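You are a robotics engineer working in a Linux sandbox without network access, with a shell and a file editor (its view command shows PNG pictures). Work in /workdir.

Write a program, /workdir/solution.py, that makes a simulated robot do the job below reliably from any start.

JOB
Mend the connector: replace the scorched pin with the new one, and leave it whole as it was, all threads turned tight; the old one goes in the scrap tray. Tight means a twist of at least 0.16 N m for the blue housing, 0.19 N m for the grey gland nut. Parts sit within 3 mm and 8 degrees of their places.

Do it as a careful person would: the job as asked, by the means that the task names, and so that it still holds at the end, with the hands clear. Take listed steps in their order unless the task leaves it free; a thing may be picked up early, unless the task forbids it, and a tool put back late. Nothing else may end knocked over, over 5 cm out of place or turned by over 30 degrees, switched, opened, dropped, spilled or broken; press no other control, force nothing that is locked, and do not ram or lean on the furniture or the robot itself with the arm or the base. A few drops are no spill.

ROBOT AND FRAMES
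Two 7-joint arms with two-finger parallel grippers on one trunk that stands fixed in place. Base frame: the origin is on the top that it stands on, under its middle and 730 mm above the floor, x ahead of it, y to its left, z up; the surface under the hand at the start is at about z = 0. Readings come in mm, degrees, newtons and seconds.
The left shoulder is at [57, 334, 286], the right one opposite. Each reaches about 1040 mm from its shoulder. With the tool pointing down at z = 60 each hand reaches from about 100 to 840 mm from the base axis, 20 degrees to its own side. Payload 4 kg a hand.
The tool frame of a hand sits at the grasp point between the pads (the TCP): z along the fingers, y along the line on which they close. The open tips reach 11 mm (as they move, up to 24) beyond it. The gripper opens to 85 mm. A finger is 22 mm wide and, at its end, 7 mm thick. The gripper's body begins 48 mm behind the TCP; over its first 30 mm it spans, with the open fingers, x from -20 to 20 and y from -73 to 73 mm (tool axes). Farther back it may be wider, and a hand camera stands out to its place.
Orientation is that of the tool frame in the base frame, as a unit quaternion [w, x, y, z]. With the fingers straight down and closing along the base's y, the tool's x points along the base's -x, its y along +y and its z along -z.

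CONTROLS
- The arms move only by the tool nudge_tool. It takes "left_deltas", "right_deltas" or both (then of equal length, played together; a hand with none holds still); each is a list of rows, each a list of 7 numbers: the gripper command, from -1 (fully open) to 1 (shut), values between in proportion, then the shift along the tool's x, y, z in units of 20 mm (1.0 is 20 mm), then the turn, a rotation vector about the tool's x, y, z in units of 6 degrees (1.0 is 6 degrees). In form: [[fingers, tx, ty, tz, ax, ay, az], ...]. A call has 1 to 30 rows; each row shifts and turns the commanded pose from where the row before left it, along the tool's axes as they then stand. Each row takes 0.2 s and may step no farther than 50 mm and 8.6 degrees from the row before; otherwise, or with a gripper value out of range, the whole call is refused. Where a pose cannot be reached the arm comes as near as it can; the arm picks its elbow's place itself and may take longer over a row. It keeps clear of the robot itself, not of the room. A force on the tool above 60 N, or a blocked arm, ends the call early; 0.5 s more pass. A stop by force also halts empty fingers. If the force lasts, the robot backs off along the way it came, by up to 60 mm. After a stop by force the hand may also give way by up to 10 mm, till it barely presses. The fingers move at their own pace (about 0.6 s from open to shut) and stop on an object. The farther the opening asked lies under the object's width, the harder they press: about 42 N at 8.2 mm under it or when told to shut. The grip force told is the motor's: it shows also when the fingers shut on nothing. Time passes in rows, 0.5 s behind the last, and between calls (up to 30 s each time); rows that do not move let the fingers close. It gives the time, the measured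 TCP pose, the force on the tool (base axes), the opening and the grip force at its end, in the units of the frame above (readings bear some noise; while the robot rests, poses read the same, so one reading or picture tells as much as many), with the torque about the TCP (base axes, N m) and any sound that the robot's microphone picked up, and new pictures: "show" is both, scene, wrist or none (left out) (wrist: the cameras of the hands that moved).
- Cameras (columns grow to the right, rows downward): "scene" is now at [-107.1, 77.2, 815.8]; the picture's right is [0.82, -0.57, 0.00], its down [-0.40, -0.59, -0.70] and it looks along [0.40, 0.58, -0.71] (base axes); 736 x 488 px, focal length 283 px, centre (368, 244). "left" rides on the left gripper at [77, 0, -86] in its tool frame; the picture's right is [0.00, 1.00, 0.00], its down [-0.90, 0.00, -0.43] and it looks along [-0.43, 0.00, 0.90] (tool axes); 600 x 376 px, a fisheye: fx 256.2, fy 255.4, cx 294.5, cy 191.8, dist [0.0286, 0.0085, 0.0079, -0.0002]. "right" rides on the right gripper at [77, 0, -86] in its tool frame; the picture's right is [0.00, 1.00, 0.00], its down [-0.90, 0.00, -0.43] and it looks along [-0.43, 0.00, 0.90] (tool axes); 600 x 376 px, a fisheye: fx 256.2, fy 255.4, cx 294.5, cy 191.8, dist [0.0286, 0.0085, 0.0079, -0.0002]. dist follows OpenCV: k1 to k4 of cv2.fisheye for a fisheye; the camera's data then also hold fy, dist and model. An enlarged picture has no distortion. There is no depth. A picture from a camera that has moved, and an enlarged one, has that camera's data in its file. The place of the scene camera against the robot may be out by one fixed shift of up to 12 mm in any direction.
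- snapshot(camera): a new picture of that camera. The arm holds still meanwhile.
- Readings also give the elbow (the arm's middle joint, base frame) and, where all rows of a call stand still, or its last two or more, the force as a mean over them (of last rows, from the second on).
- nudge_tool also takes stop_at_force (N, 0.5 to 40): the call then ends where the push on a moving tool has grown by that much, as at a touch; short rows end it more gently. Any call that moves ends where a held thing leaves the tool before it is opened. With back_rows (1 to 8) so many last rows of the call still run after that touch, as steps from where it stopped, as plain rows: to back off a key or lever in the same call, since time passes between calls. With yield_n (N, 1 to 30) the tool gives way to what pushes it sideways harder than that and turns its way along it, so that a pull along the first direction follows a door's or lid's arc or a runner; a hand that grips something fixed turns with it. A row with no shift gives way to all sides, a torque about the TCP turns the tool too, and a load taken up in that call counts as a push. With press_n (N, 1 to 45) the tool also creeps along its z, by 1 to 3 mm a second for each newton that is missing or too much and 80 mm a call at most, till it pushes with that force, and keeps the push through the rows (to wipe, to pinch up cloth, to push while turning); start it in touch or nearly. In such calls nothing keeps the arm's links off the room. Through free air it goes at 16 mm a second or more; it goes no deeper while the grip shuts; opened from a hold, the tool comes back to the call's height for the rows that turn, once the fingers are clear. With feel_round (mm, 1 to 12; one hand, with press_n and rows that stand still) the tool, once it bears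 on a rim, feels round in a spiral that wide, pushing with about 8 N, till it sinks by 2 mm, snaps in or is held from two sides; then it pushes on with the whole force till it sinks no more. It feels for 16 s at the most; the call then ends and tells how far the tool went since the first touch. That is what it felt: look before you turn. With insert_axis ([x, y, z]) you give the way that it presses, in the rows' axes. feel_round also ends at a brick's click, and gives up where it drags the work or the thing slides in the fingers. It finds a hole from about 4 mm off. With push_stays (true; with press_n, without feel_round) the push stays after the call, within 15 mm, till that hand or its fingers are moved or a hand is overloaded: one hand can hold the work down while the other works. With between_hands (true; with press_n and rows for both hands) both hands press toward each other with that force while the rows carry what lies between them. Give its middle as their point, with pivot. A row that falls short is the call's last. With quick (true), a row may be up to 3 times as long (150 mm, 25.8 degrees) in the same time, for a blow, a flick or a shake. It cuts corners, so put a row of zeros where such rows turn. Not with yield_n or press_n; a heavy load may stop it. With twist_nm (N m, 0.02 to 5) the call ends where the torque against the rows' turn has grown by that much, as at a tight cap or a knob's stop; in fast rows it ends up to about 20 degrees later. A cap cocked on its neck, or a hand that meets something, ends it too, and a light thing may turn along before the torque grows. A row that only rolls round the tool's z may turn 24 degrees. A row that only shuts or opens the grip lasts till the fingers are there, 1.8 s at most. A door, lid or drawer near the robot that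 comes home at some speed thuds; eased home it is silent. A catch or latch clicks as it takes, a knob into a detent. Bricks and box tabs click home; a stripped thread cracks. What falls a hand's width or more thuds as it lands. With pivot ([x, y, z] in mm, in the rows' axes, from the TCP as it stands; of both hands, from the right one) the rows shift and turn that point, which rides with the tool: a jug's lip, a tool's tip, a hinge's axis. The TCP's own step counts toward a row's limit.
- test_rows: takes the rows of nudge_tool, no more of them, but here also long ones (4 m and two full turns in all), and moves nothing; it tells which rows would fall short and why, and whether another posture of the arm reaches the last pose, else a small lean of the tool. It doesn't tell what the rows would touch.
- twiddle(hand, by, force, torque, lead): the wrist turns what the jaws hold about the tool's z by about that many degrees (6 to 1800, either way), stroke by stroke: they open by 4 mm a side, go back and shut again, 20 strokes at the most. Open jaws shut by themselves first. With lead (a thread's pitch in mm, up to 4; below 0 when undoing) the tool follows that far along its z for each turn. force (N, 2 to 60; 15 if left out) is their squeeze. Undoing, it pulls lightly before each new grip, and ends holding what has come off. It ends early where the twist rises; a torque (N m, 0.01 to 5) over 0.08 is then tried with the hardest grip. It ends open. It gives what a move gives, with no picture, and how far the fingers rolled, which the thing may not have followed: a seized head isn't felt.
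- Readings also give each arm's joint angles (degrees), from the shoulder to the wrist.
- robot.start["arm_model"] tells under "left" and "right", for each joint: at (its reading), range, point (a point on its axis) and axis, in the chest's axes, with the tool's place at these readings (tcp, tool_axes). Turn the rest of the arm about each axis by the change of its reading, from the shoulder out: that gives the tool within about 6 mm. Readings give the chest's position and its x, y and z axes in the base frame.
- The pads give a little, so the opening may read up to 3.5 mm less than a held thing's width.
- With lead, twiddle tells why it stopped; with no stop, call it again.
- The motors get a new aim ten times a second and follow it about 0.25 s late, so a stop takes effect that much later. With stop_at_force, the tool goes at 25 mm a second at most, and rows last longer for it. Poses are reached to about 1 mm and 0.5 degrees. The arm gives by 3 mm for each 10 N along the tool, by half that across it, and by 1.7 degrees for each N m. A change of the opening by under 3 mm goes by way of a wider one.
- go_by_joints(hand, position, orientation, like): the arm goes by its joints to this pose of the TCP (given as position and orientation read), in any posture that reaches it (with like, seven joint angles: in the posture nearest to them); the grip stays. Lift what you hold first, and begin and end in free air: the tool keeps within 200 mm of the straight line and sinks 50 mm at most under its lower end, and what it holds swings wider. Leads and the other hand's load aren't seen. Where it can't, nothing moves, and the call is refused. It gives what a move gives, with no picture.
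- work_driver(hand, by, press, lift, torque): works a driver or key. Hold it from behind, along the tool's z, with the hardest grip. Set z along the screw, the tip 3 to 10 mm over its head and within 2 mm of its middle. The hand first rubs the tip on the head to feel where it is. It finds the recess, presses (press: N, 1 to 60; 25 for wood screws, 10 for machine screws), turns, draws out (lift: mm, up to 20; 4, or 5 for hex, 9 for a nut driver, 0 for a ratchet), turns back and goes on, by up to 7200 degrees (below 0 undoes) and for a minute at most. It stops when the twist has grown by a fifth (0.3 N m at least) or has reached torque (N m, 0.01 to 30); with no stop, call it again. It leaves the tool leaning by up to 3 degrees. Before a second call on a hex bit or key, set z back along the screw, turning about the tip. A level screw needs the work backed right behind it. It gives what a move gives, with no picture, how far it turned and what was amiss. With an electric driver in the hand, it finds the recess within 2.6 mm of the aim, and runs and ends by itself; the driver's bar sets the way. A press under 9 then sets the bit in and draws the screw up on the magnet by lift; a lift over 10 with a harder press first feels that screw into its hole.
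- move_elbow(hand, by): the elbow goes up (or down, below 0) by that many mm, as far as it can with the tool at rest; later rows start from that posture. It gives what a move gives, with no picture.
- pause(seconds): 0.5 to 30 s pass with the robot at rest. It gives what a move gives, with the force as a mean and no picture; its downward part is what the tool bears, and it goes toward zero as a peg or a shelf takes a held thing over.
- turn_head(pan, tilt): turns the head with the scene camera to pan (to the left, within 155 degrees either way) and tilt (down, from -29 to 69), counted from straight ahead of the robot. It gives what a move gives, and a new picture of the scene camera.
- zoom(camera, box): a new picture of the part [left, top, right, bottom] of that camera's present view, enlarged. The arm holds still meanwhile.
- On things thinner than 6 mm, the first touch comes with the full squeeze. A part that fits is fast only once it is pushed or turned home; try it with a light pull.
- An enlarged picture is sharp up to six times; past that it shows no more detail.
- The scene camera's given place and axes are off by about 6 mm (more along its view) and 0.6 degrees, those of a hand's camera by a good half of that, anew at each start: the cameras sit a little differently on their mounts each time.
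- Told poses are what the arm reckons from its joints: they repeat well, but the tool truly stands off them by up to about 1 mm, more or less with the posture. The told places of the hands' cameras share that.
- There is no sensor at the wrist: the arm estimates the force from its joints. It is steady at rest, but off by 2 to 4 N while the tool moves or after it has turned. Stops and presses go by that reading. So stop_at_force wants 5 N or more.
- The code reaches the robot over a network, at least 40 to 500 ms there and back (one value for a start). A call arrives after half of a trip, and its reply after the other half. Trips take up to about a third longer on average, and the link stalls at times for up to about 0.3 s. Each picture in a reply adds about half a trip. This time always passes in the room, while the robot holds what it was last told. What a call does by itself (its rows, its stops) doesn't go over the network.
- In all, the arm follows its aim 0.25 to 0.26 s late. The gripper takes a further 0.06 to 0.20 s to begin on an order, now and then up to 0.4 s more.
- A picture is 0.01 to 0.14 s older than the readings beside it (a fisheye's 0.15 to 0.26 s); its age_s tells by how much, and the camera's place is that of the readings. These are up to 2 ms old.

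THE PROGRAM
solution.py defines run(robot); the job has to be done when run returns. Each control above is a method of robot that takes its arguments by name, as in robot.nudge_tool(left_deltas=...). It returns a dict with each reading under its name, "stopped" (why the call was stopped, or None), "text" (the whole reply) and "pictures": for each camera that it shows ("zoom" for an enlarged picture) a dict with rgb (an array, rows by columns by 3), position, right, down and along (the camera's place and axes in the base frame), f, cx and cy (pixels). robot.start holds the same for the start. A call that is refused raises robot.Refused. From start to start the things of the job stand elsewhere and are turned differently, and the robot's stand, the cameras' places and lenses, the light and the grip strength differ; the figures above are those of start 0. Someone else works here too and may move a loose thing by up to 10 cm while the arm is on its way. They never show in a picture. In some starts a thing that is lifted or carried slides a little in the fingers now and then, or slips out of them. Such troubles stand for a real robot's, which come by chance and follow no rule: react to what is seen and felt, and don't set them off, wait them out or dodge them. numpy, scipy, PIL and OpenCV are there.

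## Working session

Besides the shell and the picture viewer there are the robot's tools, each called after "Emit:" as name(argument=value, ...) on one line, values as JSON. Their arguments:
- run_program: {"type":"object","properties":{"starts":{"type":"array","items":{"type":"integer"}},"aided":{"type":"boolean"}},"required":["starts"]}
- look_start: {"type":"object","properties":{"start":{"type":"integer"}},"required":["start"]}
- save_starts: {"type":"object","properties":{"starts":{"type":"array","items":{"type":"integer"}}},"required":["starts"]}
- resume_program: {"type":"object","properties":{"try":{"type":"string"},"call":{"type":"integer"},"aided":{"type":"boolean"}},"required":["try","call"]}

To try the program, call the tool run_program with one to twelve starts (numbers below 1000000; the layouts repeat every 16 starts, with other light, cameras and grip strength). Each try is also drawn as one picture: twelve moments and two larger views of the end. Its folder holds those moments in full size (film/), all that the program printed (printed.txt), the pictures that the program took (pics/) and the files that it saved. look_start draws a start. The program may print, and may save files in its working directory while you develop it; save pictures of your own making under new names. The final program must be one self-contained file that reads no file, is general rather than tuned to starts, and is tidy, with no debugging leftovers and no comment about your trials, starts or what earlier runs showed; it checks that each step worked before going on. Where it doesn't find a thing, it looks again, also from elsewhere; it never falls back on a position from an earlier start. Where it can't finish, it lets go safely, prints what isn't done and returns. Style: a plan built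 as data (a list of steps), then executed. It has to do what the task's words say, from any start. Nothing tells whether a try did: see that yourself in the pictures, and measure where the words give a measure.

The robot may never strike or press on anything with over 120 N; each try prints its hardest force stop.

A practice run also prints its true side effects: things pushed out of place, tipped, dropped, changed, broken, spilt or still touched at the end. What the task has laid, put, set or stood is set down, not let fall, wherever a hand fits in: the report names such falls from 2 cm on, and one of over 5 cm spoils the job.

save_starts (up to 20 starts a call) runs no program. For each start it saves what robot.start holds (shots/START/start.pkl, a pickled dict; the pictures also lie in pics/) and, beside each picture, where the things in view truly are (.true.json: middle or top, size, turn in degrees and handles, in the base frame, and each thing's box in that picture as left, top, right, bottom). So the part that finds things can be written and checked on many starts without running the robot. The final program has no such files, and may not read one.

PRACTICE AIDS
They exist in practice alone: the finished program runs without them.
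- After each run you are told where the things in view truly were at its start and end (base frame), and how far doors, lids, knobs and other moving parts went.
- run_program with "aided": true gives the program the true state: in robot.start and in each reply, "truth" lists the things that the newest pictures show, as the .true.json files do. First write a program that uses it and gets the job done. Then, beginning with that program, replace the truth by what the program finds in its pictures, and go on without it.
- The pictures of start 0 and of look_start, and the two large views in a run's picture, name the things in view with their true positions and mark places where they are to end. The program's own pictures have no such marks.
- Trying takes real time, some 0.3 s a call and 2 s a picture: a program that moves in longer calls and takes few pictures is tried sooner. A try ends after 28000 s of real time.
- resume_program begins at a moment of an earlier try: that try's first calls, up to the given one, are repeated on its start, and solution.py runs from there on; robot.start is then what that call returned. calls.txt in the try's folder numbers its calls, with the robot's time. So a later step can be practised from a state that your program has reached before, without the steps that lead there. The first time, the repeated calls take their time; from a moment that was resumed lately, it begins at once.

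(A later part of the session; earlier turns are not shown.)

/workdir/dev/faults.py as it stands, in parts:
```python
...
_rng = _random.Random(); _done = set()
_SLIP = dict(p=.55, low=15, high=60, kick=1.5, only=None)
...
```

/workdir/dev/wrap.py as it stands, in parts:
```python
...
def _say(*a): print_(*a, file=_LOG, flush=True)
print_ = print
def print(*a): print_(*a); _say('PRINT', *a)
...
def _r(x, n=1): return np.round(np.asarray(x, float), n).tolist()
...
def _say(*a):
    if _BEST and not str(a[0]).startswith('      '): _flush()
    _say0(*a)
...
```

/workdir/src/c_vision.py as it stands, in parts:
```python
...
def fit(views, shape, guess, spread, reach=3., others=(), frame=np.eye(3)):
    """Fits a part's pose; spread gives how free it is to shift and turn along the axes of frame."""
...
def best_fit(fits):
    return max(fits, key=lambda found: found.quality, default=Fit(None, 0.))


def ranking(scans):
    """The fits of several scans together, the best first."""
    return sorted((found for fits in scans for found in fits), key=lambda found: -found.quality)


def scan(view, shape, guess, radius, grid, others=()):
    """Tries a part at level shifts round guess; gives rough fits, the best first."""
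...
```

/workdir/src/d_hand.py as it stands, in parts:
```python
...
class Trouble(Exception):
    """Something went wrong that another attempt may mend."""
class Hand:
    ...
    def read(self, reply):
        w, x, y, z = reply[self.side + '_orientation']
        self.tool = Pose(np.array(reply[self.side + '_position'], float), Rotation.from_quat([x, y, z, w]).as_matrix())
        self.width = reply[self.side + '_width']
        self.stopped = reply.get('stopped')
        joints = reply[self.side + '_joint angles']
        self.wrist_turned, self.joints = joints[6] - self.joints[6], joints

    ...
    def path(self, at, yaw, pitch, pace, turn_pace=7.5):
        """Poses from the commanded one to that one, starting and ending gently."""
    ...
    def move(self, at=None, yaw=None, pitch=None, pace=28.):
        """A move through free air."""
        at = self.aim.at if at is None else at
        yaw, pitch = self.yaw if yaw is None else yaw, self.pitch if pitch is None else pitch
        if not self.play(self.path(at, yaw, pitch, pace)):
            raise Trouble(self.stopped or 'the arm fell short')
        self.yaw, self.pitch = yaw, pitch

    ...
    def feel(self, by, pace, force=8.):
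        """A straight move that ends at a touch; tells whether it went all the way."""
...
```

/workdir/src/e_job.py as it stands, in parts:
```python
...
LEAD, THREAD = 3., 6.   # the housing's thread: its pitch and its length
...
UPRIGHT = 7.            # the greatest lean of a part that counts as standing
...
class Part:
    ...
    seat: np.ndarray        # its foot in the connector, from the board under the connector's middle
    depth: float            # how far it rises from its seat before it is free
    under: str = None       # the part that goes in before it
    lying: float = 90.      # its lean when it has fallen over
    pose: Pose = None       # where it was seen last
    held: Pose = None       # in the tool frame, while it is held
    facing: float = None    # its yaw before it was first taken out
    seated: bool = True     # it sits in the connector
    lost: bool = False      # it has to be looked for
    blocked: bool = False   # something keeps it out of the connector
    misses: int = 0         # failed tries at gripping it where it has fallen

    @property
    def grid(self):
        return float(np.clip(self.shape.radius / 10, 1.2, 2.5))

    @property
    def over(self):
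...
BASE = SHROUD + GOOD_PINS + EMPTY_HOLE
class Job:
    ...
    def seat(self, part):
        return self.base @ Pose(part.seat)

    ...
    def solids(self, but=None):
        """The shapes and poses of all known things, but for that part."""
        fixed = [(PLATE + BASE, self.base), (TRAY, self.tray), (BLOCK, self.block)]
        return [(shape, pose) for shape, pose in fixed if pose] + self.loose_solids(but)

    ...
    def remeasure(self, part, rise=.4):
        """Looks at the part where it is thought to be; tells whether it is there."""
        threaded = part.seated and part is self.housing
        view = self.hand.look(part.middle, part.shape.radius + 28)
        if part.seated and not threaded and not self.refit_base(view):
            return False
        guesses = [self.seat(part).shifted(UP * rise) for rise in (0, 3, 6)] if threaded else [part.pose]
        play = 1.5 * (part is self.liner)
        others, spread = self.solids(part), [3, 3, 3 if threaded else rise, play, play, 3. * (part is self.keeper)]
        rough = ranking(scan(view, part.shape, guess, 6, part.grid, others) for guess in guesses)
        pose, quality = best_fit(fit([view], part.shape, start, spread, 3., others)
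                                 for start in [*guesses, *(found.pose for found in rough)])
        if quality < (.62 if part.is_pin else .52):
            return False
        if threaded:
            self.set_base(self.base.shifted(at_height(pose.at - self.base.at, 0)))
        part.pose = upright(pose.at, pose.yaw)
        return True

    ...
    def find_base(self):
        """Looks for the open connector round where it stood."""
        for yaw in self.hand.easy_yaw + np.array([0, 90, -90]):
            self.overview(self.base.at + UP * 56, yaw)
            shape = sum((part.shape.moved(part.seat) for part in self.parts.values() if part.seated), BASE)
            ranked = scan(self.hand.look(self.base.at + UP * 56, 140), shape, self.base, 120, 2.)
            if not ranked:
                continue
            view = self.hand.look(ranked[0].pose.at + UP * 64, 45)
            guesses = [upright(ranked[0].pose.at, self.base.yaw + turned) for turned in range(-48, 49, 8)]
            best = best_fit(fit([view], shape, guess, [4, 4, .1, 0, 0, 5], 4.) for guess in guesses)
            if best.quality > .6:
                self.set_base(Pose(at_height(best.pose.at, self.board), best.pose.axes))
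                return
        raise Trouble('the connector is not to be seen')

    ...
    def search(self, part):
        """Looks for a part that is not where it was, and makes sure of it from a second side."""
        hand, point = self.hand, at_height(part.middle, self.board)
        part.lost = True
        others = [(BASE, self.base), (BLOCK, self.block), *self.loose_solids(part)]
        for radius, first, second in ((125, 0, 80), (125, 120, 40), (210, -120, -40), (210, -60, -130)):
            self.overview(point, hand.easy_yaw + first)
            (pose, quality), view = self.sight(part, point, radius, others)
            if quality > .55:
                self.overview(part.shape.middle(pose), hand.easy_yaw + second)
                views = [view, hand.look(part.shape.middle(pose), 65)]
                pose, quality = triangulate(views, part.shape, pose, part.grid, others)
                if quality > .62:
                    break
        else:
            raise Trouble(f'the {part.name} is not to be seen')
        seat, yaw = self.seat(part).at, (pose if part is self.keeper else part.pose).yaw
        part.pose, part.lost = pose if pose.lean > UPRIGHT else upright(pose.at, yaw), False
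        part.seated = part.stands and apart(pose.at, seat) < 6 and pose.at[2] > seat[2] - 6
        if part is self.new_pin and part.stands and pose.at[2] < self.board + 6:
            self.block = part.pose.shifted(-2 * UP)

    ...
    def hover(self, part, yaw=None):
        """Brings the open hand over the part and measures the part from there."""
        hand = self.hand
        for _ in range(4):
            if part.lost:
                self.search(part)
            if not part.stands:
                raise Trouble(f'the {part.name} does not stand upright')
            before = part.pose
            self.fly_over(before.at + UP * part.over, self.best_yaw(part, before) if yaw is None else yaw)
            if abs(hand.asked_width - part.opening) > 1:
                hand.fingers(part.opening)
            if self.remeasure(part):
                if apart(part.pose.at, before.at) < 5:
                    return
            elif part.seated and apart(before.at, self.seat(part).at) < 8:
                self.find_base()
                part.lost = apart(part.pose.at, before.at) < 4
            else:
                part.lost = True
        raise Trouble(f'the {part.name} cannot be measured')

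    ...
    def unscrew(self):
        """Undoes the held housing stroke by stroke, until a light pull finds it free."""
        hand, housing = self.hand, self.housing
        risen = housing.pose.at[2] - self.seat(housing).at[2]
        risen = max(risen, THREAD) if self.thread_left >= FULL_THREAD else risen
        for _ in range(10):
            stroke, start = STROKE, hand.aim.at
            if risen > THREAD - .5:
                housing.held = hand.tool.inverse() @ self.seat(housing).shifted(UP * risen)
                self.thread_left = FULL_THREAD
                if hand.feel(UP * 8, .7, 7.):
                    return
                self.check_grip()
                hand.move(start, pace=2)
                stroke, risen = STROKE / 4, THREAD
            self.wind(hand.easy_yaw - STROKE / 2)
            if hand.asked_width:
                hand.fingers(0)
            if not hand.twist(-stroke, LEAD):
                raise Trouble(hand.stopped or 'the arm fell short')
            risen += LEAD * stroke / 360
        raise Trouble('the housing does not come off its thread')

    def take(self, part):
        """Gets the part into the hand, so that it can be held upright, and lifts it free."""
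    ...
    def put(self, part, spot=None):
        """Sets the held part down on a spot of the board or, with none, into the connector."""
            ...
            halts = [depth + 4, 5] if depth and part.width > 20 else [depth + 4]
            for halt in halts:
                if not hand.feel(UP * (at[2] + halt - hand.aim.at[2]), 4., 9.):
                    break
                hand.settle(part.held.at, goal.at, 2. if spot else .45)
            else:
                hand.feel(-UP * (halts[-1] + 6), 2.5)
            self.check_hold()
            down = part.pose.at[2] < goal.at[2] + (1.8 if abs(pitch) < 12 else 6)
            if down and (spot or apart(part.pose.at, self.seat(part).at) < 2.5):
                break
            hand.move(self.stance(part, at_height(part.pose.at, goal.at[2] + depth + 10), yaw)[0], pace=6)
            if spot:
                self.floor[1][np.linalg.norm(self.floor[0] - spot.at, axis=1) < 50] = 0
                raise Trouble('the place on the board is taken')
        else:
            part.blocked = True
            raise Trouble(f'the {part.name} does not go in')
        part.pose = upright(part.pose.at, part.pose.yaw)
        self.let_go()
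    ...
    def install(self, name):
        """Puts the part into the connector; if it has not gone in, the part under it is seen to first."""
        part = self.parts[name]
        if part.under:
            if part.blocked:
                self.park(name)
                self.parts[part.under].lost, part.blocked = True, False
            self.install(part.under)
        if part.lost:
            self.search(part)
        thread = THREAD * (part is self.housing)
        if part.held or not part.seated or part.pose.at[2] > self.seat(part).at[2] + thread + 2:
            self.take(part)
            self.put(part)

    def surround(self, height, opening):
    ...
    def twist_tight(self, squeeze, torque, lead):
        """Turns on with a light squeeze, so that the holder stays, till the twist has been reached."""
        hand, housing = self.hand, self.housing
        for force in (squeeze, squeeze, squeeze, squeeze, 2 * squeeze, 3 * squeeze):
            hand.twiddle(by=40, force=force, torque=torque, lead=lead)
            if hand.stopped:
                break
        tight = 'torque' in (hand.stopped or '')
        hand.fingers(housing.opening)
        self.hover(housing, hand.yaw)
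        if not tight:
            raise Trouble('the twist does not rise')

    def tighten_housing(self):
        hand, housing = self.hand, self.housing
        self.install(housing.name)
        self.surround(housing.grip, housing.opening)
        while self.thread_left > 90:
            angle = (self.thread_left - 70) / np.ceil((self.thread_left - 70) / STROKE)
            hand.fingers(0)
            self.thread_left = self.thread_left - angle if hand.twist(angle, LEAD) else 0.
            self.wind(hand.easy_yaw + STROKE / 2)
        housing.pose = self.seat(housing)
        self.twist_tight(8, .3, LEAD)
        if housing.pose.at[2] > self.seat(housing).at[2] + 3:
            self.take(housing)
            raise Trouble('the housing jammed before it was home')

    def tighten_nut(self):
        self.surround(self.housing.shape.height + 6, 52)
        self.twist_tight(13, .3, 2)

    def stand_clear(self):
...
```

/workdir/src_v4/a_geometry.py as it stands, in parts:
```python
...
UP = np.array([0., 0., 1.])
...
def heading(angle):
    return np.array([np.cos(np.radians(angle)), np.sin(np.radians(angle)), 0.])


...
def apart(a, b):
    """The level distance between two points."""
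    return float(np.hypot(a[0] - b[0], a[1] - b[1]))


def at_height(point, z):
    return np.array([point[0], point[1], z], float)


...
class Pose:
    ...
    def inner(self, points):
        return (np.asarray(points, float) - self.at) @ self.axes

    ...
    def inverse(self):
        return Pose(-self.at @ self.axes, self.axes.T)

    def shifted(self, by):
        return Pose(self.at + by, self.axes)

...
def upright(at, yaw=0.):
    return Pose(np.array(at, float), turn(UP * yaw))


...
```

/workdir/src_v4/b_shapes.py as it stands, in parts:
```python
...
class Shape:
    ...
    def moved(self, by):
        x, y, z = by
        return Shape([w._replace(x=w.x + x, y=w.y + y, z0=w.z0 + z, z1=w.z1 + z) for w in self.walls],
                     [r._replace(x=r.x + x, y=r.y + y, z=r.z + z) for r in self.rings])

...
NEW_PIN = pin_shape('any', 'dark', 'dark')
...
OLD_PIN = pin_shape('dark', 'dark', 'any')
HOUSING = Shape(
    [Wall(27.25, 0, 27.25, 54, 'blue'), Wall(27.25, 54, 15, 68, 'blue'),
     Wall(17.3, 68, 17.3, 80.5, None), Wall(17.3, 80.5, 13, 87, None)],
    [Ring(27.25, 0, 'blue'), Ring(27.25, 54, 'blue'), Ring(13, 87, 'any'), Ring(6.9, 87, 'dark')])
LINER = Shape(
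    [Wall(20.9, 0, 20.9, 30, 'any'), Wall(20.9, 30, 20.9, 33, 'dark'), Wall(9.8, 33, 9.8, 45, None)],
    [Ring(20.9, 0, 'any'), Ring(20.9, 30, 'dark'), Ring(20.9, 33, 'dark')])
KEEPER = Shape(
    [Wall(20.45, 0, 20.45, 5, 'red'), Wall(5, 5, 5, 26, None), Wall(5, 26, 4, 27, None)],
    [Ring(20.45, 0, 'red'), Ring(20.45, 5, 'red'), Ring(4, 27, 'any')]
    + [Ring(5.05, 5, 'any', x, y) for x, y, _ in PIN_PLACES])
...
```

```bash
cd /workdir; awk '/STEP put back the housing/{f=1} f{print; n++} n>85{exit}' runs/038_start1/log.txt | cut -c1-200 | sed -n 12,90p
```

```text
#226 look<check_hold<take<install zoom 
      fit HOUSING x46 q=0.96 at=[500.1, 643.9, 17.1] yaw=-88.8 lean=0.0 hand=[2.3, -0.4, 63.9]
#227 move<fly_over<put<install t=384 p=[500.6, 642.6, 227.8] yaw=-140 pit=-0.1 f=[1.0, 0.0, -1.0] w=54.9 j=[-29, 35, 11, 0] 
#228 move<fly_over<put<install t=387 p=[397.9, 546.0, 227.4] yaw=-140 pit=-0.2 f=[-0.0, 2.0, 0.0] w=54.9 j=[-23, 17, 11, -3] 
#229 look<check_hold<put<install zoom 
      fit HOUSING x1 q=0.97 at=[398.4, 547.0, 163.2] yaw=-88.8 lean=0.0 hand=[2.4, -0.4, 63.9]
      fit BASE x1 q=0.80 at=[398.8, 547.1, 9.5] yaw=72.9 lean=0.0 hand=[3.5, 0.2, 217.7]
#230 move<put<install t=388 p=[397.5, 545.2, 228.1] yaw=-140 pit=-0.2 f=[1.0, 1.0, 0.0] w=54.9 j=[-23, 17, 11, -4] 
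#231 feel<put<install t=390 p=[397.7, 545.5, 194.6] yaw=-140 pit=-0.2 f=[-1.0, -2.0, -1.0] w=54.9 j=[-24, 19, 11, -3] 
#232 feel<put<install t=394 p=[397.1, 545.5, 140.1] yaw=-140 pit=-0.3 f=[-0.0, 1.0, 0.0] w=54.9 j=[-24, 24, 10, -2] 
#233 settle<put<install t=394 p=[397.7, 545.7, 140.9] yaw=-140 pit=-0.2 f=[-0.0, 1.0, -1.0] w=54.9 j=[-24, 24, 10, -2] 
#234 settle<put<install t=396 p=[397.6, 545.3, 140.1] yaw=-140 pit=-0.3 f=[1.0, 1.0, -1.0] w=54.9 j=[-24, 24, 10, -2] 
#235 feel<put<install t=397 p=[397.2, 544.8, 137.3] yaw=-140 pit=-0.2 f=[-1.0, -0.0, 1.0] w=54.9 j=[-24, 24, 10, -1] stopped in row 5 (left hand): the force on the tool changed by as much as was asked
#236 look<check_hold<put<install zoom 
      fit HOUSING x1 q=0.97 at=[397.8, 545.8, 73.2] yaw=-88.8 lean=0.0 hand=[2.4, -0.4, 63.9]
#237 fingers<let_go<put<install t=398 p=[397.2, 544.8, 137.2] yaw=-140 pit=-0.2 f=[-0.0, 0.0, 1.0] w=71.7 j=[-24, 25, 10, -1] 
#238 move<let_go<put<install t=400 p=[397.8, 545.0, 200.3] yaw=-140 pit=-0.2 f=[-0.0, 0.0, -1.0] w=71.7 j=[-23, 19, 11, -3] 
#239 look<remeasure<put<install zoom 
      fit HOUSING x6 q=0.55 at=[396.5, 543.4, 73.6] yaw=72.9 lean=0.0 hand=[-0.2, 0.4, 126.3]
PRINT put back the housing: the housing does not sit where it was put
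#240 feel<recover t=402 p=[397.5, 544.8, 205.7] yaw=-140 pit=-0.2 f=[-1.0, -1.0, -1.0] w=71.7 j=[-23, 18, 11, -3] 
#241 feel<rise<overview<search<install t=403 p=[397.8, 544.8, 216.1] yaw=-140 pit=-0.2 f=[1.0, -0.0, 0.0] w=71.7 j=[-23, 18, 11, -3] 
#242 fingers<overview<search<install t=404 p=[397.8, 544.8, 216.0] yaw=-140 pit=-0.2 f=[2.0, -0.0, 0.0] w=85.2 j=[-23, 18, 11, -3] 
#243 look<sight<search<install zoom 
   SUSPECTS HOUSING 8 [395.0, 542.0, 115.0] L0 w0 | [399.0, 546.0, 127.0] L0 w0 | [395.0, 544.0, 151.0] L0 w0 | [397.0, 546.0, 139.0] L0 w0 0s
#244 look<sight<search<install zoom 
      fit HOUSING x2 q=0.95 at=[397.6, 544.5, 72.6] yaw=-0.0 lean=1.9 hand=[1.6, 0.2, 143.5]
#245 move<fly_over<overview<search<install t=408 p=[397.3, 544.2, 216.1] yaw=-59 pit=-0.1 f=[2.0, 1.0, 3.0] w=85.2 j=[-11, 18, 28, -77] 
#246 look<search<install zoom 
   LOCATE HOUSING q=0.93 mid=[397.0, 543.8, 116.2] lean=2 way=-133
STEP screw the housing tight
#247 move<fly_over<hover<surround<tighten_housing t=411 p=[398.8, 546.4, 188.5] yaw=-9 pit=-0.2 f=[3.0, 1.0, 3.0] w=85.2 j=[-3, 22, 39, -120] 
#248 fingers<hover<surround<tighten_housing t=412 p=[398.7, 546.4, 188.5] yaw=-9 pit=-0.2 f=[3.0, 0.0, 4.0] w=72.3 j=[-3, 22, 39, -120] 
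#249 look<remeasure<hover<surround<tighten_housin zoom 
      fit HOUSING x6 q=0.48 at=[396.6, 543.7, 71.6] yaw=72.9 lean=0.0 hand=[2.4, -3.6, 116.6]
#250 feel<rise<overview<find_base<hover t=414 p=[398.4, 545.8, 215.9] yaw=-9 pit=-0.2 f=[-1.0, 0.0, -2.0] w=72.3 j=[-2, 20, 40, -122] 
#251 move<fly_over<overview<find_base<hover t=419 p=[397.1, 544.6, 216.1] yaw=-139 pit=0.3 f=[-4.0, 0.0, -3.0] w=72.3 j=[-22, 17, 12, -3] 
#252 fingers<overview<find_base<hover<surround t=420 p=[397.2, 544.7, 216.2] yaw=-139 pit=0.3 f=[-4.0, -0.0, -1.0] w=85.2 j=[-22, 17, 12, -3] 
#253 look<find_base<hover<surround<tighten_housin zoom 
#254 look<find_base<hover<surround<tighten_housin zoom 
      fit mix x13 q=0.29 at=[400.5, 549.2, 9.5] yaw=96.9 lean=0.0 hand=[5.8, -1.7, 206.2]
#255 move<fly_over<overview<find_base<hover t=426 p=[397.2, 543.8, 216.3] yaw=-49 pit=0.1 f=[-2.0, 1.0, -1.0] w=85.2 j=[-8, 18, 31, -86] 
#256 look<find_base<hover<surround<tighten_housin zoom 
#257 look<find_base<hover<surround<tighten_housin zoom 
      fit mix x13 q=0.30 at=[399.2, 543.3, 9.5] yaw=64.9 lean=0.0 hand=[-1.2, 0.1, 206.6]
#258 move<fly_over<overview<find_base<hover t=435 p=[397.2, 544.7, 216.2] yaw=-229 pit=0.2 f=[-4.0, -0.0, -1.0] w=85.2 j=[-36, 17, -4, 80] 
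#259 look<find_base<hover<surround<tighten_housin zoom 
#260 look<find_base<hover<surround<tighten_housin zoom 
      fit mix x13 q=0.40 at=[395.7, 545.0, 9.5] yaw=112.9 lean=0.0 hand=[-1.3, 0.6, 206.3]
PRINT screw the housing tight: the connector is not to be seen
#261 feel<recover t=438 p=[396.8, 544.6, 221.1] yaw=-229 pit=0.2 f=[1.0, 1.0, -2.0] w=85.2 j=[-36, 17, -4, 80] 
#262 move<fly_over<hover<surround<tighten_housing t=445 p=[400.0, 545.2, 188.8] yaw=-15 pit=0.2 f=[2.0, 2.0, 1.0] w=85.2 j=[-3, 23, 39, -115] 
#263 move<fly_over<hover<surround<tighten_housing t=446 p=[398.6, 545.3, 187.6] yaw=-10 pit=0.0 f=[2.0, 2.0, 0.0] w=85.2 j=[-2, 23, 41, -119] 
#264 fingers<hover<surround<tighten_housing t=447 p=[398.5, 545.3, 187.5] yaw=-9 pit=0.1 f=[2.0, 2.0, -0.0] w=72.3 j=[-2, 23, 41, -119] 
#265 look<remeasure<hover<surround<tighten_housin zoom 
      fit HOUSING x6 q=0.49 at=[396.6, 543.8, 71.6] yaw=72.9 lean=0.0 hand=[1.8, -2.7, 115.9]
#266 feel<rise<overview<find_base<hover t=449 p=[398.6, 545.1, 215.8] yaw=-9 pit=0.1 f=[1.0, 1.0, 0.0] w=72.3 j=[0, 20, 42, -121] 
#267 move<fly_over<overview<find_base<hover t=454 p=[396.7, 543.8, 215.2] yaw=-139 pit=-0.0 f=[-3.0, -3.0, -1.0] w=72.3 j=[-21, 17, 14, -3] 
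#268 fingers<overview<find_base<hover<surround t=455 p=[396.9, 543.8, 215.5] yaw=-139 pit=-0.2 f=[-4.0, -2.0, -0.0] w=85.2 j=[-21, 18, 14, -3] 
#269 look<find_base<hover<surround<tighten_housin zoom 
#270 look<find_base<hover<surround<tighten_housin zoom 
      fit mix x13 q=0.29 at=[400.3, 549.4, 9.5] yaw=56.9 lean=0.0 hand=[8.0, -1.7, 205.6]
#271 move<fly_over<overview<find_base<hover t=461 p=[396.6, 543.6, 215.5] yaw=-49 pit=0.2 f=[-0.0, -2.0, -1.0] w=85.2 j=[-7, 19, 33, -85] 
#272 look<find_base<hover<surround<tighten_housin zoom 
#273 look<find_base<hover<surround<tighten_housin zoom 
      fit mix x13 q=0.28 at=[398.9, 543.7, 9.5] yaw=80.9 lean=0.0 hand=[-1.6, 2.5, 205.7]
#274 move<fly_over<overview<find_base<hover t=469 p=[396.9, 543.6, 215.7] yaw=-229 pit=-0.2 f=[-1.0, -2.0, -2.0] w=85.2 j=[-35, 17, -3, 80] 
#275 look<find_base<hover<surround<tighten_housin zoom 
#276 look<find_base<hover<surround<tighten_housin zoom 
      fit mix x13 q=0.39 at=[395.6, 545.1, 9.5] yaw=112.9 lean=0.0 hand=[-0.5, -0.3, 205.8]
PRINT screw the housing tight: the connector is not to be seen
#277 feel<recover t=473 p=[396.7, 543.6, 220.6] yaw=-229 pit=-0.2 f=[1.0, 1.0, -0.0] w=85.2 j=[-35, 17, -3, 80] 
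#278 move<fly_over<hover<surround<tighten_housing t=479 p=[399.4, 545.3, 188.0] yaw=-15 pit=0.1 f=[0.0, 2.0, 2.0] w=85.2 j=[-1, 23, 42, -112] 
#279 move<fly_over<hover<surround<tighten_housing t=480 p=[399.5, 545.4, 187.2] yaw=-10 pit=-0.0 f=[2.0, 2.0, 4.0] w=85.2 j=[0, 24, 43, -117] 
#280 fingers<hover<surround<tighten_housing t=482 p=[399.5, 545.4, 187.2] yaw=-10 pit=-0.0 f=[2.0, 2.0, 4.0] w=72.3 j=[0, 24, 43, -117] 
```

```bash
cd /workdir && cat > dev/putstat.py <<'EOF'
import sys,re,ast,glob,numpy as np,collections
SEAT=dict(HOUSING=62,LINER=73,KEEPER=68,NEW_PIN=22)
R=collections.defaultdict(list); Q=collections.defaultdict(list)
for run in sorted(glob.glob('/workdir/runs/%s_*'%sys.argv[1])):
    try: L=open(run+'/log.txt').read().split('\n')
    except: continue
    at=lambda t: np.array(ast.literal_eval(re.search(r'at=(\[[^\]]*\])',t).group(1)))
    for i,l in enumerate(L):
        if re.match(r'#\d+ look<check_hold<put<install',l):
            if 'fit BASE' in L[i+2]: base=at(L[i+2]); yaw=float(re.search(r'yaw=(\S+)',L[i+2]).group(1))
            elif 'fit' in L[i+1]:
                n=L[i+1].split()[1]; p=at(L[i+1]); g=base+[0,0,SEAT[n]]
                if n=='NEW_PIN': g+=13*np.array([np.cos(np.radians(yaw)),np.sin(np.radians(yaw)),0])
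                if p[2]-g[2]<8: R[n].append(f"{p[2]-g[2]:+.1f}/{np.hypot(*(p-g)[:2]):.1f}"+('' if 'let_go' in L[i+2] else 'R'))
        if re.match(r'#\d+ look<remeasure',l):
            for k in (1,2):
                m=re.search(r'fit (HOUSING|LINER|KEEPER|NEW_PIN|OLD_PIN) x\d+ q=([\d.]+)',L[i+k])
                if m: Q[m.group(1)].append(float(m.group(2))); break
for n,v in R.items(): print(n,' '.join(v))
for n,v in Q.items(): print(n,len(v),np.percentile(v,[0,2,10,50]))
EOF
python3 dev/putstat.py '03[3-8]'
```

```text
NEW_PIN +0.8/0.6 +1.0/0.6 +1.2/1.3 +0.9/0.3 -0.3/0.4 +0.4/0.2 +0.6/0.7 +1.1/0.4 +0.3/0.3 +0.6/0.5 -0.1/0.5 +0.5/0.6 +0.4/0.7 +1.0/0.2 +0.2/0.4 +0.2/1.0 +0.3/0.6 +0.7/0.5 +0.6/0.3 +0.1/1.0 +0.3/0.4 +0.8/0.2 +0.4/0.3 +0.2/0.7 +0.7/0.7 -0.2/0.3 +0.6/0.9 +1.3/1.9 +1.2/0.6 +1.5/1.5 +0.1/0.7 +0.6/0.5 -0.3/0.9
KEEPER +0.8/1.0 +0.5/0.8 +0.9/1.4 +0.8/0.9 -0.4/0.9 +0.2/1.1 +0.3/1.0 +1.1/0.7 +0.0/0.5 +0.7/0.9 -0.4/1.3 +0.0/1.1 +0.4/0.3 +0.5/0.9 -0.1/0.2 +0.3/1.2 +0.1/0.2 +0.4/1.6R +0.6/1.5 +0.5/0.4 +0.0/1.0 -0.3/1.4 +0.6/0.9 +0.4/1.0 -0.3/0.9 +0.3/0.9 -0.2/0.9 +0.4/1.2 +0.5/0.4 +0.8/0.5 +0.9/1.6 +0.1/1.0 +0.5/1.4 -0.5/1.3
LINER +0.7/0.6 +0.2/0.8 +0.7/1.3 -0.1/0.9 -0.8/0.1 -0.5/1.0 +0.1/1.4 +0.6/0.8 -0.7/1.1 +0.4/0.8 -0.5/1.4 -0.5/1.5R -0.3/1.4 +0.2/0.4 +0.4/0.2 -0.8/0.4 -0.1/1.6R -0.1/2.1R -0.2/2.3R -0.2/1.0 -0.6/0.8 +0.2/1.5 +0.3/1.3 +0.0/1.1 -0.4/1.0 +0.3/1.7 +0.0/0.8 -0.2/1.2 +0.8/0.9 -0.2/1.9 -0.9/0.5 +0.6/1.2 -0.3/0.7 +0.9/0.9 -0.5/1.5 +0.3/0.9 +0.2/1.7 +0.0/0.8 -0.3/0.2 -0.4/1.7
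HOUSING +0.7/0.3 +0.7/0.5 +0.6/0.4 +0.3/0.0 -0.5/0.6 -0.2/0.6 +0.1/0.5 +1.1/0.5 +0.0/0.3 +0.5/0.4 -0.6/0.5 -0.3/0.2 +0.0/0.4 -0.7/0.4 -0.3/0.2 -0.6/0.4 +0.0/0.1 +2.0/1.4R +0.1/0.8 -0.1/0.6 +2.0/1.7R +0.3/0.4 +0.1/0.5 -0.3/0.2 -0.1/0.4 +1.7/1.6 +0.4/0.6 +0.6/0.7 -0.2/0.6 -0.1/0.6 -0.7/0.4
NEW_PIN 103 [0.71   0.9004 0.92   0.95  ]
HOUSING 261 [0.46 0.6  0.86 0.91]
LINER 150 [0.56   0.5898 0.859  0.92  ]
KEEPER 140 [0.12 0.92 0.94 0.96]
OLD_PIN 37 [0.96 0.96 0.96 0.97]
```

```bash
cd /workdir && cat > dev/edit.py <<'EOF'
def edit(p, pairs):
    s=open(p).read()
    for a,b in pairs:
        assert s.count(a)==1,(p,s.count(a),a)
        s=s.replace(a,b)
    open(p,'w').write(s)
EOF
python3 - <<'EOF'
import sys; sys.path.insert(0,'dev')
from edit import edit
edit('src/e_job.py',[
("""    lost: bool = False      # it has to be looked for
""","""    askew: bool = False     # it stands, but not straight
    lost: bool = False      # it has to be looked for
"""),
("""        play = 1.5 * (part is self.liner)
        others, spread = self.solids(part), [3, 3, 3 if threaded else rise, play, play, 3. * (part is self.keeper)]
        rough = ranking(scan(view, part.shape, guess, 6, part.grid, others) for guess in guesses)
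        pose, quality = best_fit(fit([view], part.shape, start, spread, 3., others)
                                 for start in [*guesses, *(found.pose for found in rough)])
        if quality < (.62 if part.is_pin else .52):
            return False
        if threaded:
""","""        others, spin, rise = self.solids(part), 3. * (part is self.keeper), 3. if threaded else rise
        guesses += [found.pose for guess in guesses for found in scan(view, part.shape, guess, 6, part.grid, others)]
        straight, leaning = (best_fit(fit([view], part.shape, guess, [3, 3, rise, play, play, spin], 3., others)
                                      for guess in guesses) for play in (1.5 * (part is self.liner), 4.))
        part.askew = part is self.housing and leaning.quality > straight.quality + .15
        pose, quality = leaning if part.askew else straight
        if quality < (.62 if part.is_pin else .52) or pose.lean > UPRIGHT:
            return False
        if threaded and not part.askew:
"""),
("""            shape = sum((part.shape.moved(part.seat) for part in self.parts.values() if part.seated), BASE)
""","""            shape = sum((part.shape.moved(self.base.inner(part.pose.at))
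                         for part in self.parts.values() if part.seated), BASE)
"""),
("""                self.find_base()
                part.lost = apart(part.pose.at, before.at) < 4
""","""                part.lost = True
                self.find_base()
                part.lost = apart(part.pose.at, before.at) < 4
"""),
("""            down = part.pose.at[2] < goal.at[2] + (1.8 if abs(pitch) < 12 else 6)
            if down and (spot or apart(part.pose.at, self.seat(part).at) < 2.5):
                break
""","""            high = part.pose.at[2] - goal.at[2] - 4.2 * (abs(pitch) > 12)
            off = 0. if spot else apart(part.pose.at, self.seat(part).at)
            if high < 1.8 and off < 2.5 and (part is not self.housing or high + off < 2.4):
                break
"""),
("""        thread = THREAD * (part is self.housing)
        if part.held or not part.seated or part.pose.at[2] > self.seat(part).at[2] + thread + 2:
            self.take(part)
            self.put(part)
""","""        if not self.is_in(part):
            self.take(part)
            self.put(part)
        if not self.is_in(part):
            raise Trouble(f'the {part.name} does not sit straight')

    def is_in(self, part):
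        \"\"\"Whether the part sits straight in the connector; the housing, at least on the start of its thread.\"\"\"
        high = part.pose.at[2] - self.seat(part).at[2] - THREAD * (part is self.housing)
        return part.seated and not part.held and not part.askew and high < 2
"""),
('''        """Turns on with a light squeeze, so that the holder stays, till the twist has been reached."""
''','''        """Turns on with a light squeeze, so that the holder stays; tells whether the twist has been reached."""
'''),
("""        self.hover(housing, hand.yaw)
        if not tight:
            raise Trouble('the twist does not rise')
""","""        self.hover(housing, hand.yaw)
        return tight
"""),
("""        self.twist_tight(8, .3, LEAD)
        if housing.pose.at[2] > self.seat(housing).at[2] + 3:
            self.take(housing)
            raise Trouble('the housing jammed before it was home')
""","""        tight = self.twist_tight(8, .3, LEAD)
        if housing.askew or housing.pose.at[2] > self.seat(housing).at[2] + 3:
            self.take(housing)
            raise Trouble('the housing has not gone home on its thread')
        if not tight:
            raise Trouble('the twist does not rise')
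"""),
("""        self.twist_tight(13, .3, 2)
""","""        if not self.twist_tight(13, .3, 2):
            raise Trouble('the twist does not rise')
"""),
])
EOF
sed -n '/def remeasure/,/def refit_base/p;/def tighten_housing/,/def stand_clear/p' src/e_job.py
```

```text
    def remeasure(self, part, rise=.4):
        """Looks at the part where it is thought to be; tells whether it is there."""
        threaded = part.seated and part is self.housing
        view = self.hand.look(part.middle, part.shape.radius + 28)
        if part.seated and not threaded and not self.refit_base(view):
            return False
        guesses = [self.seat(part).shifted(UP * rise) for rise in (0, 3, 6)] if threaded else [part.pose]
        others, spin, rise = self.solids(part), 3. * (part is self.keeper), 3. if threaded else rise
        guesses += [found.pose for guess in guesses for found in scan(view, part.shape, guess, 6, part.grid, others)]
        straight, leaning = (best_fit(fit([view], part.shape, guess, [3, 3, rise, play, play, spin], 3., others)
                                      for guess in guesses) for play in (1.5 * (part is self.liner), 4.))
        part.askew = part is self.housing and leaning.quality > straight.quality + .15
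        pose, quality = leaning if part.askew else straight
        if quality < (.62 if part.is_pin else .52) or pose.lean > UPRIGHT:
            return False
        if threaded and not part.askew:
            self.set_base(self.base.shifted(at_height(pose.at - self.base.at, 0)))
        part.pose = upright(pose.at, pose.yaw)
        return True

    def refit_base(self, view):
    def tighten_housing(self):
        hand, housing = self.hand, self.housing
        self.install(housing.name)
        self.surround(housing.grip, housing.opening)
        while self.thread_left > 90:
            angle = (self.thread_left - 70) / np.ceil((self.thread_left - 70) / STROKE)
            hand.fingers(0)
            self.thread_left = self.thread_left - angle if hand.twist(angle, LEAD) else 0.
            self.wind(hand.easy_yaw + STROKE / 2)
        housing.pose = self.seat(housing)
        tight = self.twist_tight(8, .3, LEAD)
        if housing.askew or housing.pose.at[2] > self.seat(housing).at[2] + 3:
            self.take(housing)
            raise Trouble('the housing has not gone home on its thread')
        if not tight:
            raise Trouble('the twist does not rise')

    def tighten_nut(self):
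        self.surround(self.housing.shape.height + 6, 52)
        if not self.twist_tight(13, .3, 2):
            raise Trouble('the twist does not rise')

    def stand_clear(self):
```

```bash
cd /workdir && python3 - <<'EOF'
import sys; sys.path.insert(0,'dev')
from edit import edit
edit('src/e_job.py',[
("""        part.askew = part is self.housing and leaning.quality > straight.quality + .15
        pose, quality = leaning if part.askew else straight
        if quality < (.62 if part.is_pin else .52) or pose.lean > UPRIGHT:
            return False
        if threaded and not part.askew:
""","""        leans = leaning.quality > straight.quality + .15
        pose, quality = leaning if leans else straight
        if quality < (.62 if part.is_pin else .52) or pose.lean > UPRIGHT:
            return False
        part.cocked = threaded and leans
        if threaded and not leans:
"""),
("""    askew: bool = False     # it stands, but not straight
""","""    cocked: bool = False    # it sits on its thread, but not straight
"""),
("not part.held and not part.askew and high < 2","not part.held and not part.cocked and high < 2"),
("if housing.askew or","if housing.cocked or"),
("""                housing.held = hand.tool.inverse() @ self.seat(housing).shifted(UP * risen)
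""","""                housing.held = hand.tool.inverse() @ upright(at_height(housing.pose.at, home + risen))
"""),
("""        risen = housing.pose.at[2] - self.seat(housing).at[2]
""","""        home = self.seat(housing).at[2]
        risen = housing.pose.at[2] - home
"""),
])
EOF
cat > dev/cock.py <<'EOF'

# ======== development fault injection: the housing is let go off-centre on its thread
_let_go, _cocked = Job.let_go, []
def _let_go_off(self):
    if self.load is self.housing and apart(self.hand.aim.at, self.base.at) < 12 and not _cocked:
        _cocked.append(1); hand = self.hand
        d = heading(_rng.uniform(0, 360)) * _rng.uniform(2, 4); up = _rng.choice([3, 3, 10])
        _say('FAULT cock', _r(d), up); print_('FAULT cock', _r(d), up)
        hand.move(hand.aim.at + UP * 10); hand.move(hand.aim.at + d)
        if up < 10: hand.feel(-UP * 12, 2.5)
    return _let_go(self)
Job.let_go = _let_go_off
_SLIP.update(p=1, low=12, high=45, kick=3, tilt=3, only=[('housing', True)])
ATTEMPTS = 5
EOF
./build.sh dev/wrap.py dev/faults.py dev/cock.py
```

```text
1658 solution.py
```

Emit:
run_program(starts=[1,3,8,11,14])

```text
start 1: the program ran to its end; ended at 584 s after 322 calls; force stops 0; side effects: none; picture: runs/039_start1/film.png
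truly, at the start (base frame, mm): new pin middle [354.0, 424.0, 43.0], turned -135.0 degrees; black cord clamp middle [400.0, 548.0, 119.0], turned -135.0 degrees; blue shroud middle [399.0, 548.0, 49.0], turned -135.0 degrees; blue housing middle [400.0, 548.0, 105.0], turned -135.0 degrees; grey gland nut middle [400.0, 548.0, 143.0], turned -135.0 degrees; scrap top [251.0, 470.0, 14.0], turned -135.0 degrees; steel holder middle [400.0, 548.0, 28.0], turned -135.0 degrees; repair work board middle [400.0, 548.0, 20.0], turned -135.0 degrees; scrap tray middle [251.0, 470.0, 21.0], turned -135.0 degrees; black skirt ring middle [509.0, 431.0, 14.0], turned -135.0 degrees; brass lamp shell middle [460.0, 382.0, 13.0], turned -135.0 degrees; blue switch module middle [417.0, 332.0, 13.0], turned -135.0 degrees; switch bar leaflet middle [513.0, -103.0, 133.0], turned -135.0 degrees; grey back box middle [346.0, 64.0, 13.0], turned -135.0 degrees; white outlet module middle [375.0, 290.0, 11.0], turned -135.0 degrees; black skirt ring middle [562.0, 378.0, 14.0], turned -135.0 degrees
truly, at the end (base frame, mm): new pin middle [402.0, 559.0, 63.0], turned -138.0 degrees; blue pin middle [385.0, 544.0, 63.0], turned -138.0 degrees; green pin middle [407.0, 538.0, 63.0], turned -139.0 degrees; red pin keeper middle [398.0, 547.0, 92.0], turned -20.0 degrees; black cord clamp middle [398.0, 549.0, 119.0], turned -138.0 degrees; blue shroud middle [398.0, 547.0, 49.0], turned -137.0 degrees; blue housing middle [398.0, 547.0, 105.0], turned 52.0 degrees; grey gland nut middle [398.0, 547.0, 143.0], turned 52.0 degrees; scorched pin middle [252.0, 471.0, 19.0], turned 160.0 degrees; scrap top [250.0, 469.0, 14.0], turned -135.0 degrees; steel holder middle [398.0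, 547.0, 28.0], turned -137.0 degrees; repair work board middle [399.0, 548.0, 20.0], turned -135.0 degrees; black skirt ring middle [509.0, 431.0, 14.0], turned -135.0 degrees; scrap tray middle [250.0, 469.0, 21.0], turned -135.0 degrees; brass lamp shell middle [460.0, 382.0, 13.0], turned -135.0 degrees; blue switch module middle [417.0, 332.0, 13.0], turned -135.0 degrees
FAULT slip ('housing', True) 44
unscrew the housing and set it aside: the housing slipped out of the fingers
put back the pin keeper: the fingers did not close on the keeper
FAULT cock [1.0, 3.4, 0.0] 3
The connector is mended and the scorched pin lies in the scrap tray.

start 3: the program ran to its end; ended at 541 s after 285 calls; force stops 0; side effects: none; picture: runs/039_start3/film.png
truly, at the start (base frame, mm): new pin middle [354.0, 424.0, 43.0], turned -135.0 degrees; black cord clamp middle [400.0, 548.0, 119.0], turned -135.0 degrees; blue shroud middle [399.0, 548.0, 49.0], turned -135.0 degrees; blue housing middle [400.0, 548.0, 105.0], turned -135.0 degrees; grey gland nut middle [400.0, 548.0, 143.0], turned -135.0 degrees; scrap top [251.0, 470.0, 14.0], turned -135.0 degrees; switch bar leaflet middle [513.0, -103.0, 133.0], turned -135.0 degrees; grey back box middle [346.0, 64.0, 13.0], turned -135.0 degrees; frame rest middle [410.0, 0.0, 5.0], turned -135.0 degrees; black grid middle [488.0, 78.0, 15.0], turned -135.0 degrees; steel holder middle [400.0, 548.0, 28.0], turned -135.0 degrees; black skirt ring middle [509.0, 431.0, 14.0], turned -135.0 degrees; white face plate middle [332.0, -78.0, 15.0], turned -135.0 degrees; brass lamp shell middle [460.0, 382.0, 13.0], turned -135.0 degrees; repair work board middle [400.0, 548.0, 20.0], turned -135.0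 degrees; blue switch module middle [417.0, 332.0, 13.0], turned -135.0 degrees
truly, at the end (base frame, mm): new pin middle [402.0, 559.0, 63.0], turned -131.0 degrees; blue pin middle [386.0, 543.0, 63.0], turned -133.0 degrees; green pin middle [408.0, 538.0, 63.0], turned -130.0 degrees; red pin keeper middle [399.0, 547.0, 92.0], turned -139.0 degrees; black cord clamp middle [400.0, 546.0, 119.0], turned -133.0 degrees; blue shroud middle [398.0, 547.0, 49.0], turned -135.0 degrees; blue housing middle [399.0, 547.0, 105.0], turned 57.0 degrees; grey gland nut middle [399.0, 547.0, 143.0], turned 57.0 degrees; scorched pin middle [251.0, 470.0, 19.0], turned 145.0 degrees; scrap top [250.0, 468.0, 14.0], turned -135.0 degrees; steel holder middle [399.0, 547.0, 28.0], turned -135.0 degrees; repair work board middle [400.0, 547.0, 20.0], turned -135.0 degrees; black skirt ring middle [509.0, 431.0, 14.0], turned -135.0 degrees; scrap tray middle [250.0, 468.0, 21.0], turned -135.0 degrees; brass lamp shell middle [460.0, 382.0, 13.0], turned -135.0 degrees; switch bar leaflet middle [513.0, -103.0, 133.0], turned -135.0 degrees
FAULT slip ('housing', True) 37
unscrew the housing and set it aside: the housing slipped out of the fingers
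put back the liner with the cord clamp: something is in the way of the hand
FAULT cock [3.7, -1.2, 0.0] 10
The connector is mended and the scorched pin lies in the scrap tray.

start 8: the program ran to its end; ended at 581 s after 303 calls; force stops 0; side effects: none; picture: runs/039_start8/film.png
truly, at the start (base frame, mm): new pin middle [354.0, 424.0, 43.0], turned -135.0 degrees; black cord clamp middle [400.0, 548.0, 119.0], turned -135.0 degrees; blue shroud middle [399.0, 548.0, 49.0], turned -135.0 degrees; blue housing middle [400.0, 548.0, 105.0], turned -135.0 degrees; grey gland nut middle [400.0, 548.0, 143.0], turned -135.0 degrees; scrap top [251.0, 470.0, 14.0], turned -135.0 degrees; switch bar leaflet middle [513.0, -103.0, 133.0], turned -135.0 degrees; grey back box middle [346.0, 64.0, 13.0], turned -135.0 degrees; frame rest middle [410.0, 0.0, 5.0], turned -135.0 degrees; white face plate middle [332.0, -78.0, 15.0], turned -135.0 degrees; black grid middle [488.0, 78.0, 15.0], turned -135.0 degrees; cream dimmer knob middle [247.0, -71.0, 8.0], turned -135.0 degrees; steel holder middle [400.0, 548.0, 28.0], turned -135.0 degrees; red rocker middle [209.0, -32.0, 6.0], turned -135.0 degrees; repair work board middle [400.0, 548.0, 20.0], turned -135.0 degrees; red switch module middle [481.0, 184.0, 13.0], turned -135.0 degrees
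truly, at the end (base frame, mm): new pin middle [402.0, 558.0, 63.0], turned -131.0 degrees; blue pin middle [386.0, 543.0, 63.0], turned -133.0 degrees; green pin middle [408.0, 537.0, 63.0], turned -133.0 degrees; red pin keeper middle [399.0, 546.0, 92.0], turned -133.0 degrees; black cord clamp middle [398.0, 545.0, 119.0], turned -136.0 degrees; blue shroud middle [398.0, 547.0, 49.0], turned -134.0 degrees; blue housing middle [398.0, 547.0, 105.0], turned 180.0 degrees; grey gland nut middle [398.0, 547.0, 143.0], turned 180.0 degrees; scorched pin middle [250.0, 469.0, 19.0], turned 158.0 degrees; scrap top [251.0, 469.0, 14.0], turned -135.0 degrees; switch bar leaflet middle [513.0, -103.0, 133.0], turned -135.0 degrees; steel holder middle [398.0, 547.0, 28.0], turned -134.0 degrees; grey back box middle [346.0, 64.0, 13.0], turned -135.0 degrees; frame rest middle [410.0, 0.0, 5.0], turned -135.0 degrees; repair work board middle [399.0, 547.0, 20.0], turned -135.0 degrees; white face plate middle [332.0, -78.0, 15.0], turned -135.0 degrees
FAULT slip ('housing', True) 37
unscrew the housing and set it aside: the housing slipped out of the fingers
FAULT cock [0.9, -2.8, 0.0] 10
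put back the housing: the housing does not sit straight
The connector is mended and the scorched pin lies in the scrap tray.

start 11: the program ran to its end; ended at 516 s after 273 calls; force stops 0; side effects: none; picture: runs/039_start11/film.png
truly, at the start (base frame, mm): new pin middle [354.0, 424.0, 43.0], turned -135.0 degrees; black cord clamp middle [400.0, 548.0, 119.0], turned -135.0 degrees; blue shroud middle [399.0, 548.0, 49.0], turned -135.0 degrees; blue housing middle [400.0, 548.0, 105.0], turned -135.0 degrees; grey gland nut middle [400.0, 548.0, 143.0], turned -135.0 degrees; scrap top [251.0, 470.0, 14.0], turned -135.0 degrees; switch bar leaflet middle [513.0, -103.0, 133.0], turned -135.0 degrees; grey back box middle [346.0, 64.0, 13.0], turned -135.0 degrees; frame rest middle [410.0, 0.0, 5.0], turned -135.0 degrees; white face plate middle [332.0, -78.0, 15.0], turned -135.0 degrees; black grid middle [488.0, 78.0, 15.0], turned -135.0 degrees; steel holder middle [400.0, 548.0, 28.0], turned -135.0 degrees; repair work board middle [400.0, 548.0, 20.0], turned -135.0 degrees; cream dimmer knob middle [247.0, -71.0, 8.0], turned -135.0 degrees; scrap tray middle [251.0, 470.0, 21.0], turned -135.0 degrees; red switch module middle [481.0, 184.0, 13.0], turned -135.0 degrees
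truly, at the end (base frame, mm): new pin middle [401.0, 560.0, 63.0], turned -135.0 degrees; blue pin middle [385.0, 545.0, 63.0], turned -135.0 degrees; green pin middle [407.0, 539.0, 63.0], turned -134.0 degrees; red pin keeper middle [398.0, 547.0, 92.0], turned -136.0 degrees; black cord clamp middle [398.0, 549.0, 119.0], turned -136.0 degrees; blue shroud middle [398.0, 548.0, 49.0], turned -135.0 degrees; blue housing middle [399.0, 548.0, 105.0], turned 54.0 degrees; grey gland nut middle [399.0, 548.0, 143.0], turned 54.0 degrees; scorched pin middle [251.0, 475.0, 19.0], turned 151.0 degrees; scrap top [251.0, 470.0, 14.0], turned -135.0 degrees; steel holder middle [399.0, 548.0, 28.0], turned -135.0 degrees; switch bar leaflet middle [513.0, -103.0, 133.0], turned -135.0 degrees; grey back box middle [346.0, 64.0, 13.0], turned -135.0 degrees; repair work board middle [399.0, 548.0, 20.0], turned -135.0 degrees; frame rest middle [410.0, 0.0, 5.0], turned -135.0 degrees; white face plate middle [332.0, -78.0, 15.0], turned -135.0 degrees
FAULT slip ('housing', True) 13
unscrew the housing and set it aside: the housing slipped out of the fingers
FAULT cock [0.2, -2.3, 0.0] 3
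The connector is mended and the scorched pin lies in the scrap tray.

start 14: the program ran to its end; ended at 528 s after 283 calls; force stops 0; side effects: none; picture: runs/039_start14/film.png
truly, at the start (base frame, mm): new pin middle [389.0, 460.0, 43.0], turned -135.0 degrees; blue shroud middle [435.0, 584.0, 49.0], turned -135.0 degrees; blue housing middle [435.0, 583.0, 105.0], turned -135.0 degrees; grey gland nut middle [435.0, 583.0, 143.0], turned -135.0 degrees; scrap top [286.0, 506.0, 14.0], turned -135.0 degrees; switch bar leaflet middle [549.0, -68.0, 133.0], turned -135.0 degrees; white face plate middle [368.0, -42.0, 15.0], turned -135.0 degrees; grey back box middle [382.0, 99.0, 13.0], turned -135.0 degrees; frame rest middle [445.0, 35.0, 5.0], turned -135.0 degrees; cream dimmer knob middle [283.0, -35.0, 8.0], turned -135.0 degrees; red rocker middle [244.0, 4.0, 6.0], turned -135.0 degrees; orange lens middle [240.0, -78.0, 7.0], turned -135.0 degrees; black grid middle [523.0, 113.0, 15.0], turned -135.0 degrees; blue rocker middle [202.0, -39.0, 6.0], turned -135.0 degrees; blue terminal strip middle [173.0, 18.0, 8.0], turned -135.0 degrees; red terminal strip middle [138.0, 53.0, 8.0], turned -135.0 degrees
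truly, at the end (base frame, mm): new pin middle [437.0, 594.0, 63.0], turned -135.0 degrees; blue pin middle [421.0, 579.0, 63.0], turned -135.0 degrees; green pin middle [442.0, 573.0, 63.0], turned -135.0 degrees; white liner middle [434.0, 581.0, 98.0], turned -135.0 degrees; black cord clamp middle [434.0, 581.0, 119.0], turned -135.0 degrees; blue shroud middle [433.0, 582.0, 49.0], turned -135.0 degrees; blue housing middle [434.0, 582.0, 105.0], turned 53.0 degrees; grey gland nut middle [434.0, 582.0, 143.0], turned 53.0 degrees; scorched pin middle [285.0, 505.0, 19.0], turned 158.0 degrees; scrap top [286.0, 505.0, 14.0], turned -135.0 degrees; steel holder middle [434.0, 582.0, 28.0], turned -135.0 degrees; switch bar leaflet middle [549.0, -68.0, 133.0], turned -135.0 degrees; white face plate middle [368.0, -42.0, 15.0], turned -135.0 degrees; repair work board middle [435.0, 583.0, 20.0], turned -135.0 degrees; grey back box middle [382.0, 99.0, 13.0], turned -135.0 degrees; frame rest middle [445.0, 35.0, 5.0], turned -135.0 degrees
FAULT slip ('housing', True) 18
unscrew the housing and set it aside: the housing slipped out of the fingers
FAULT cock [2.3, 1.0, 0.0] 10
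The connector is mended and the scorched pin lies in the scrap tray.
```

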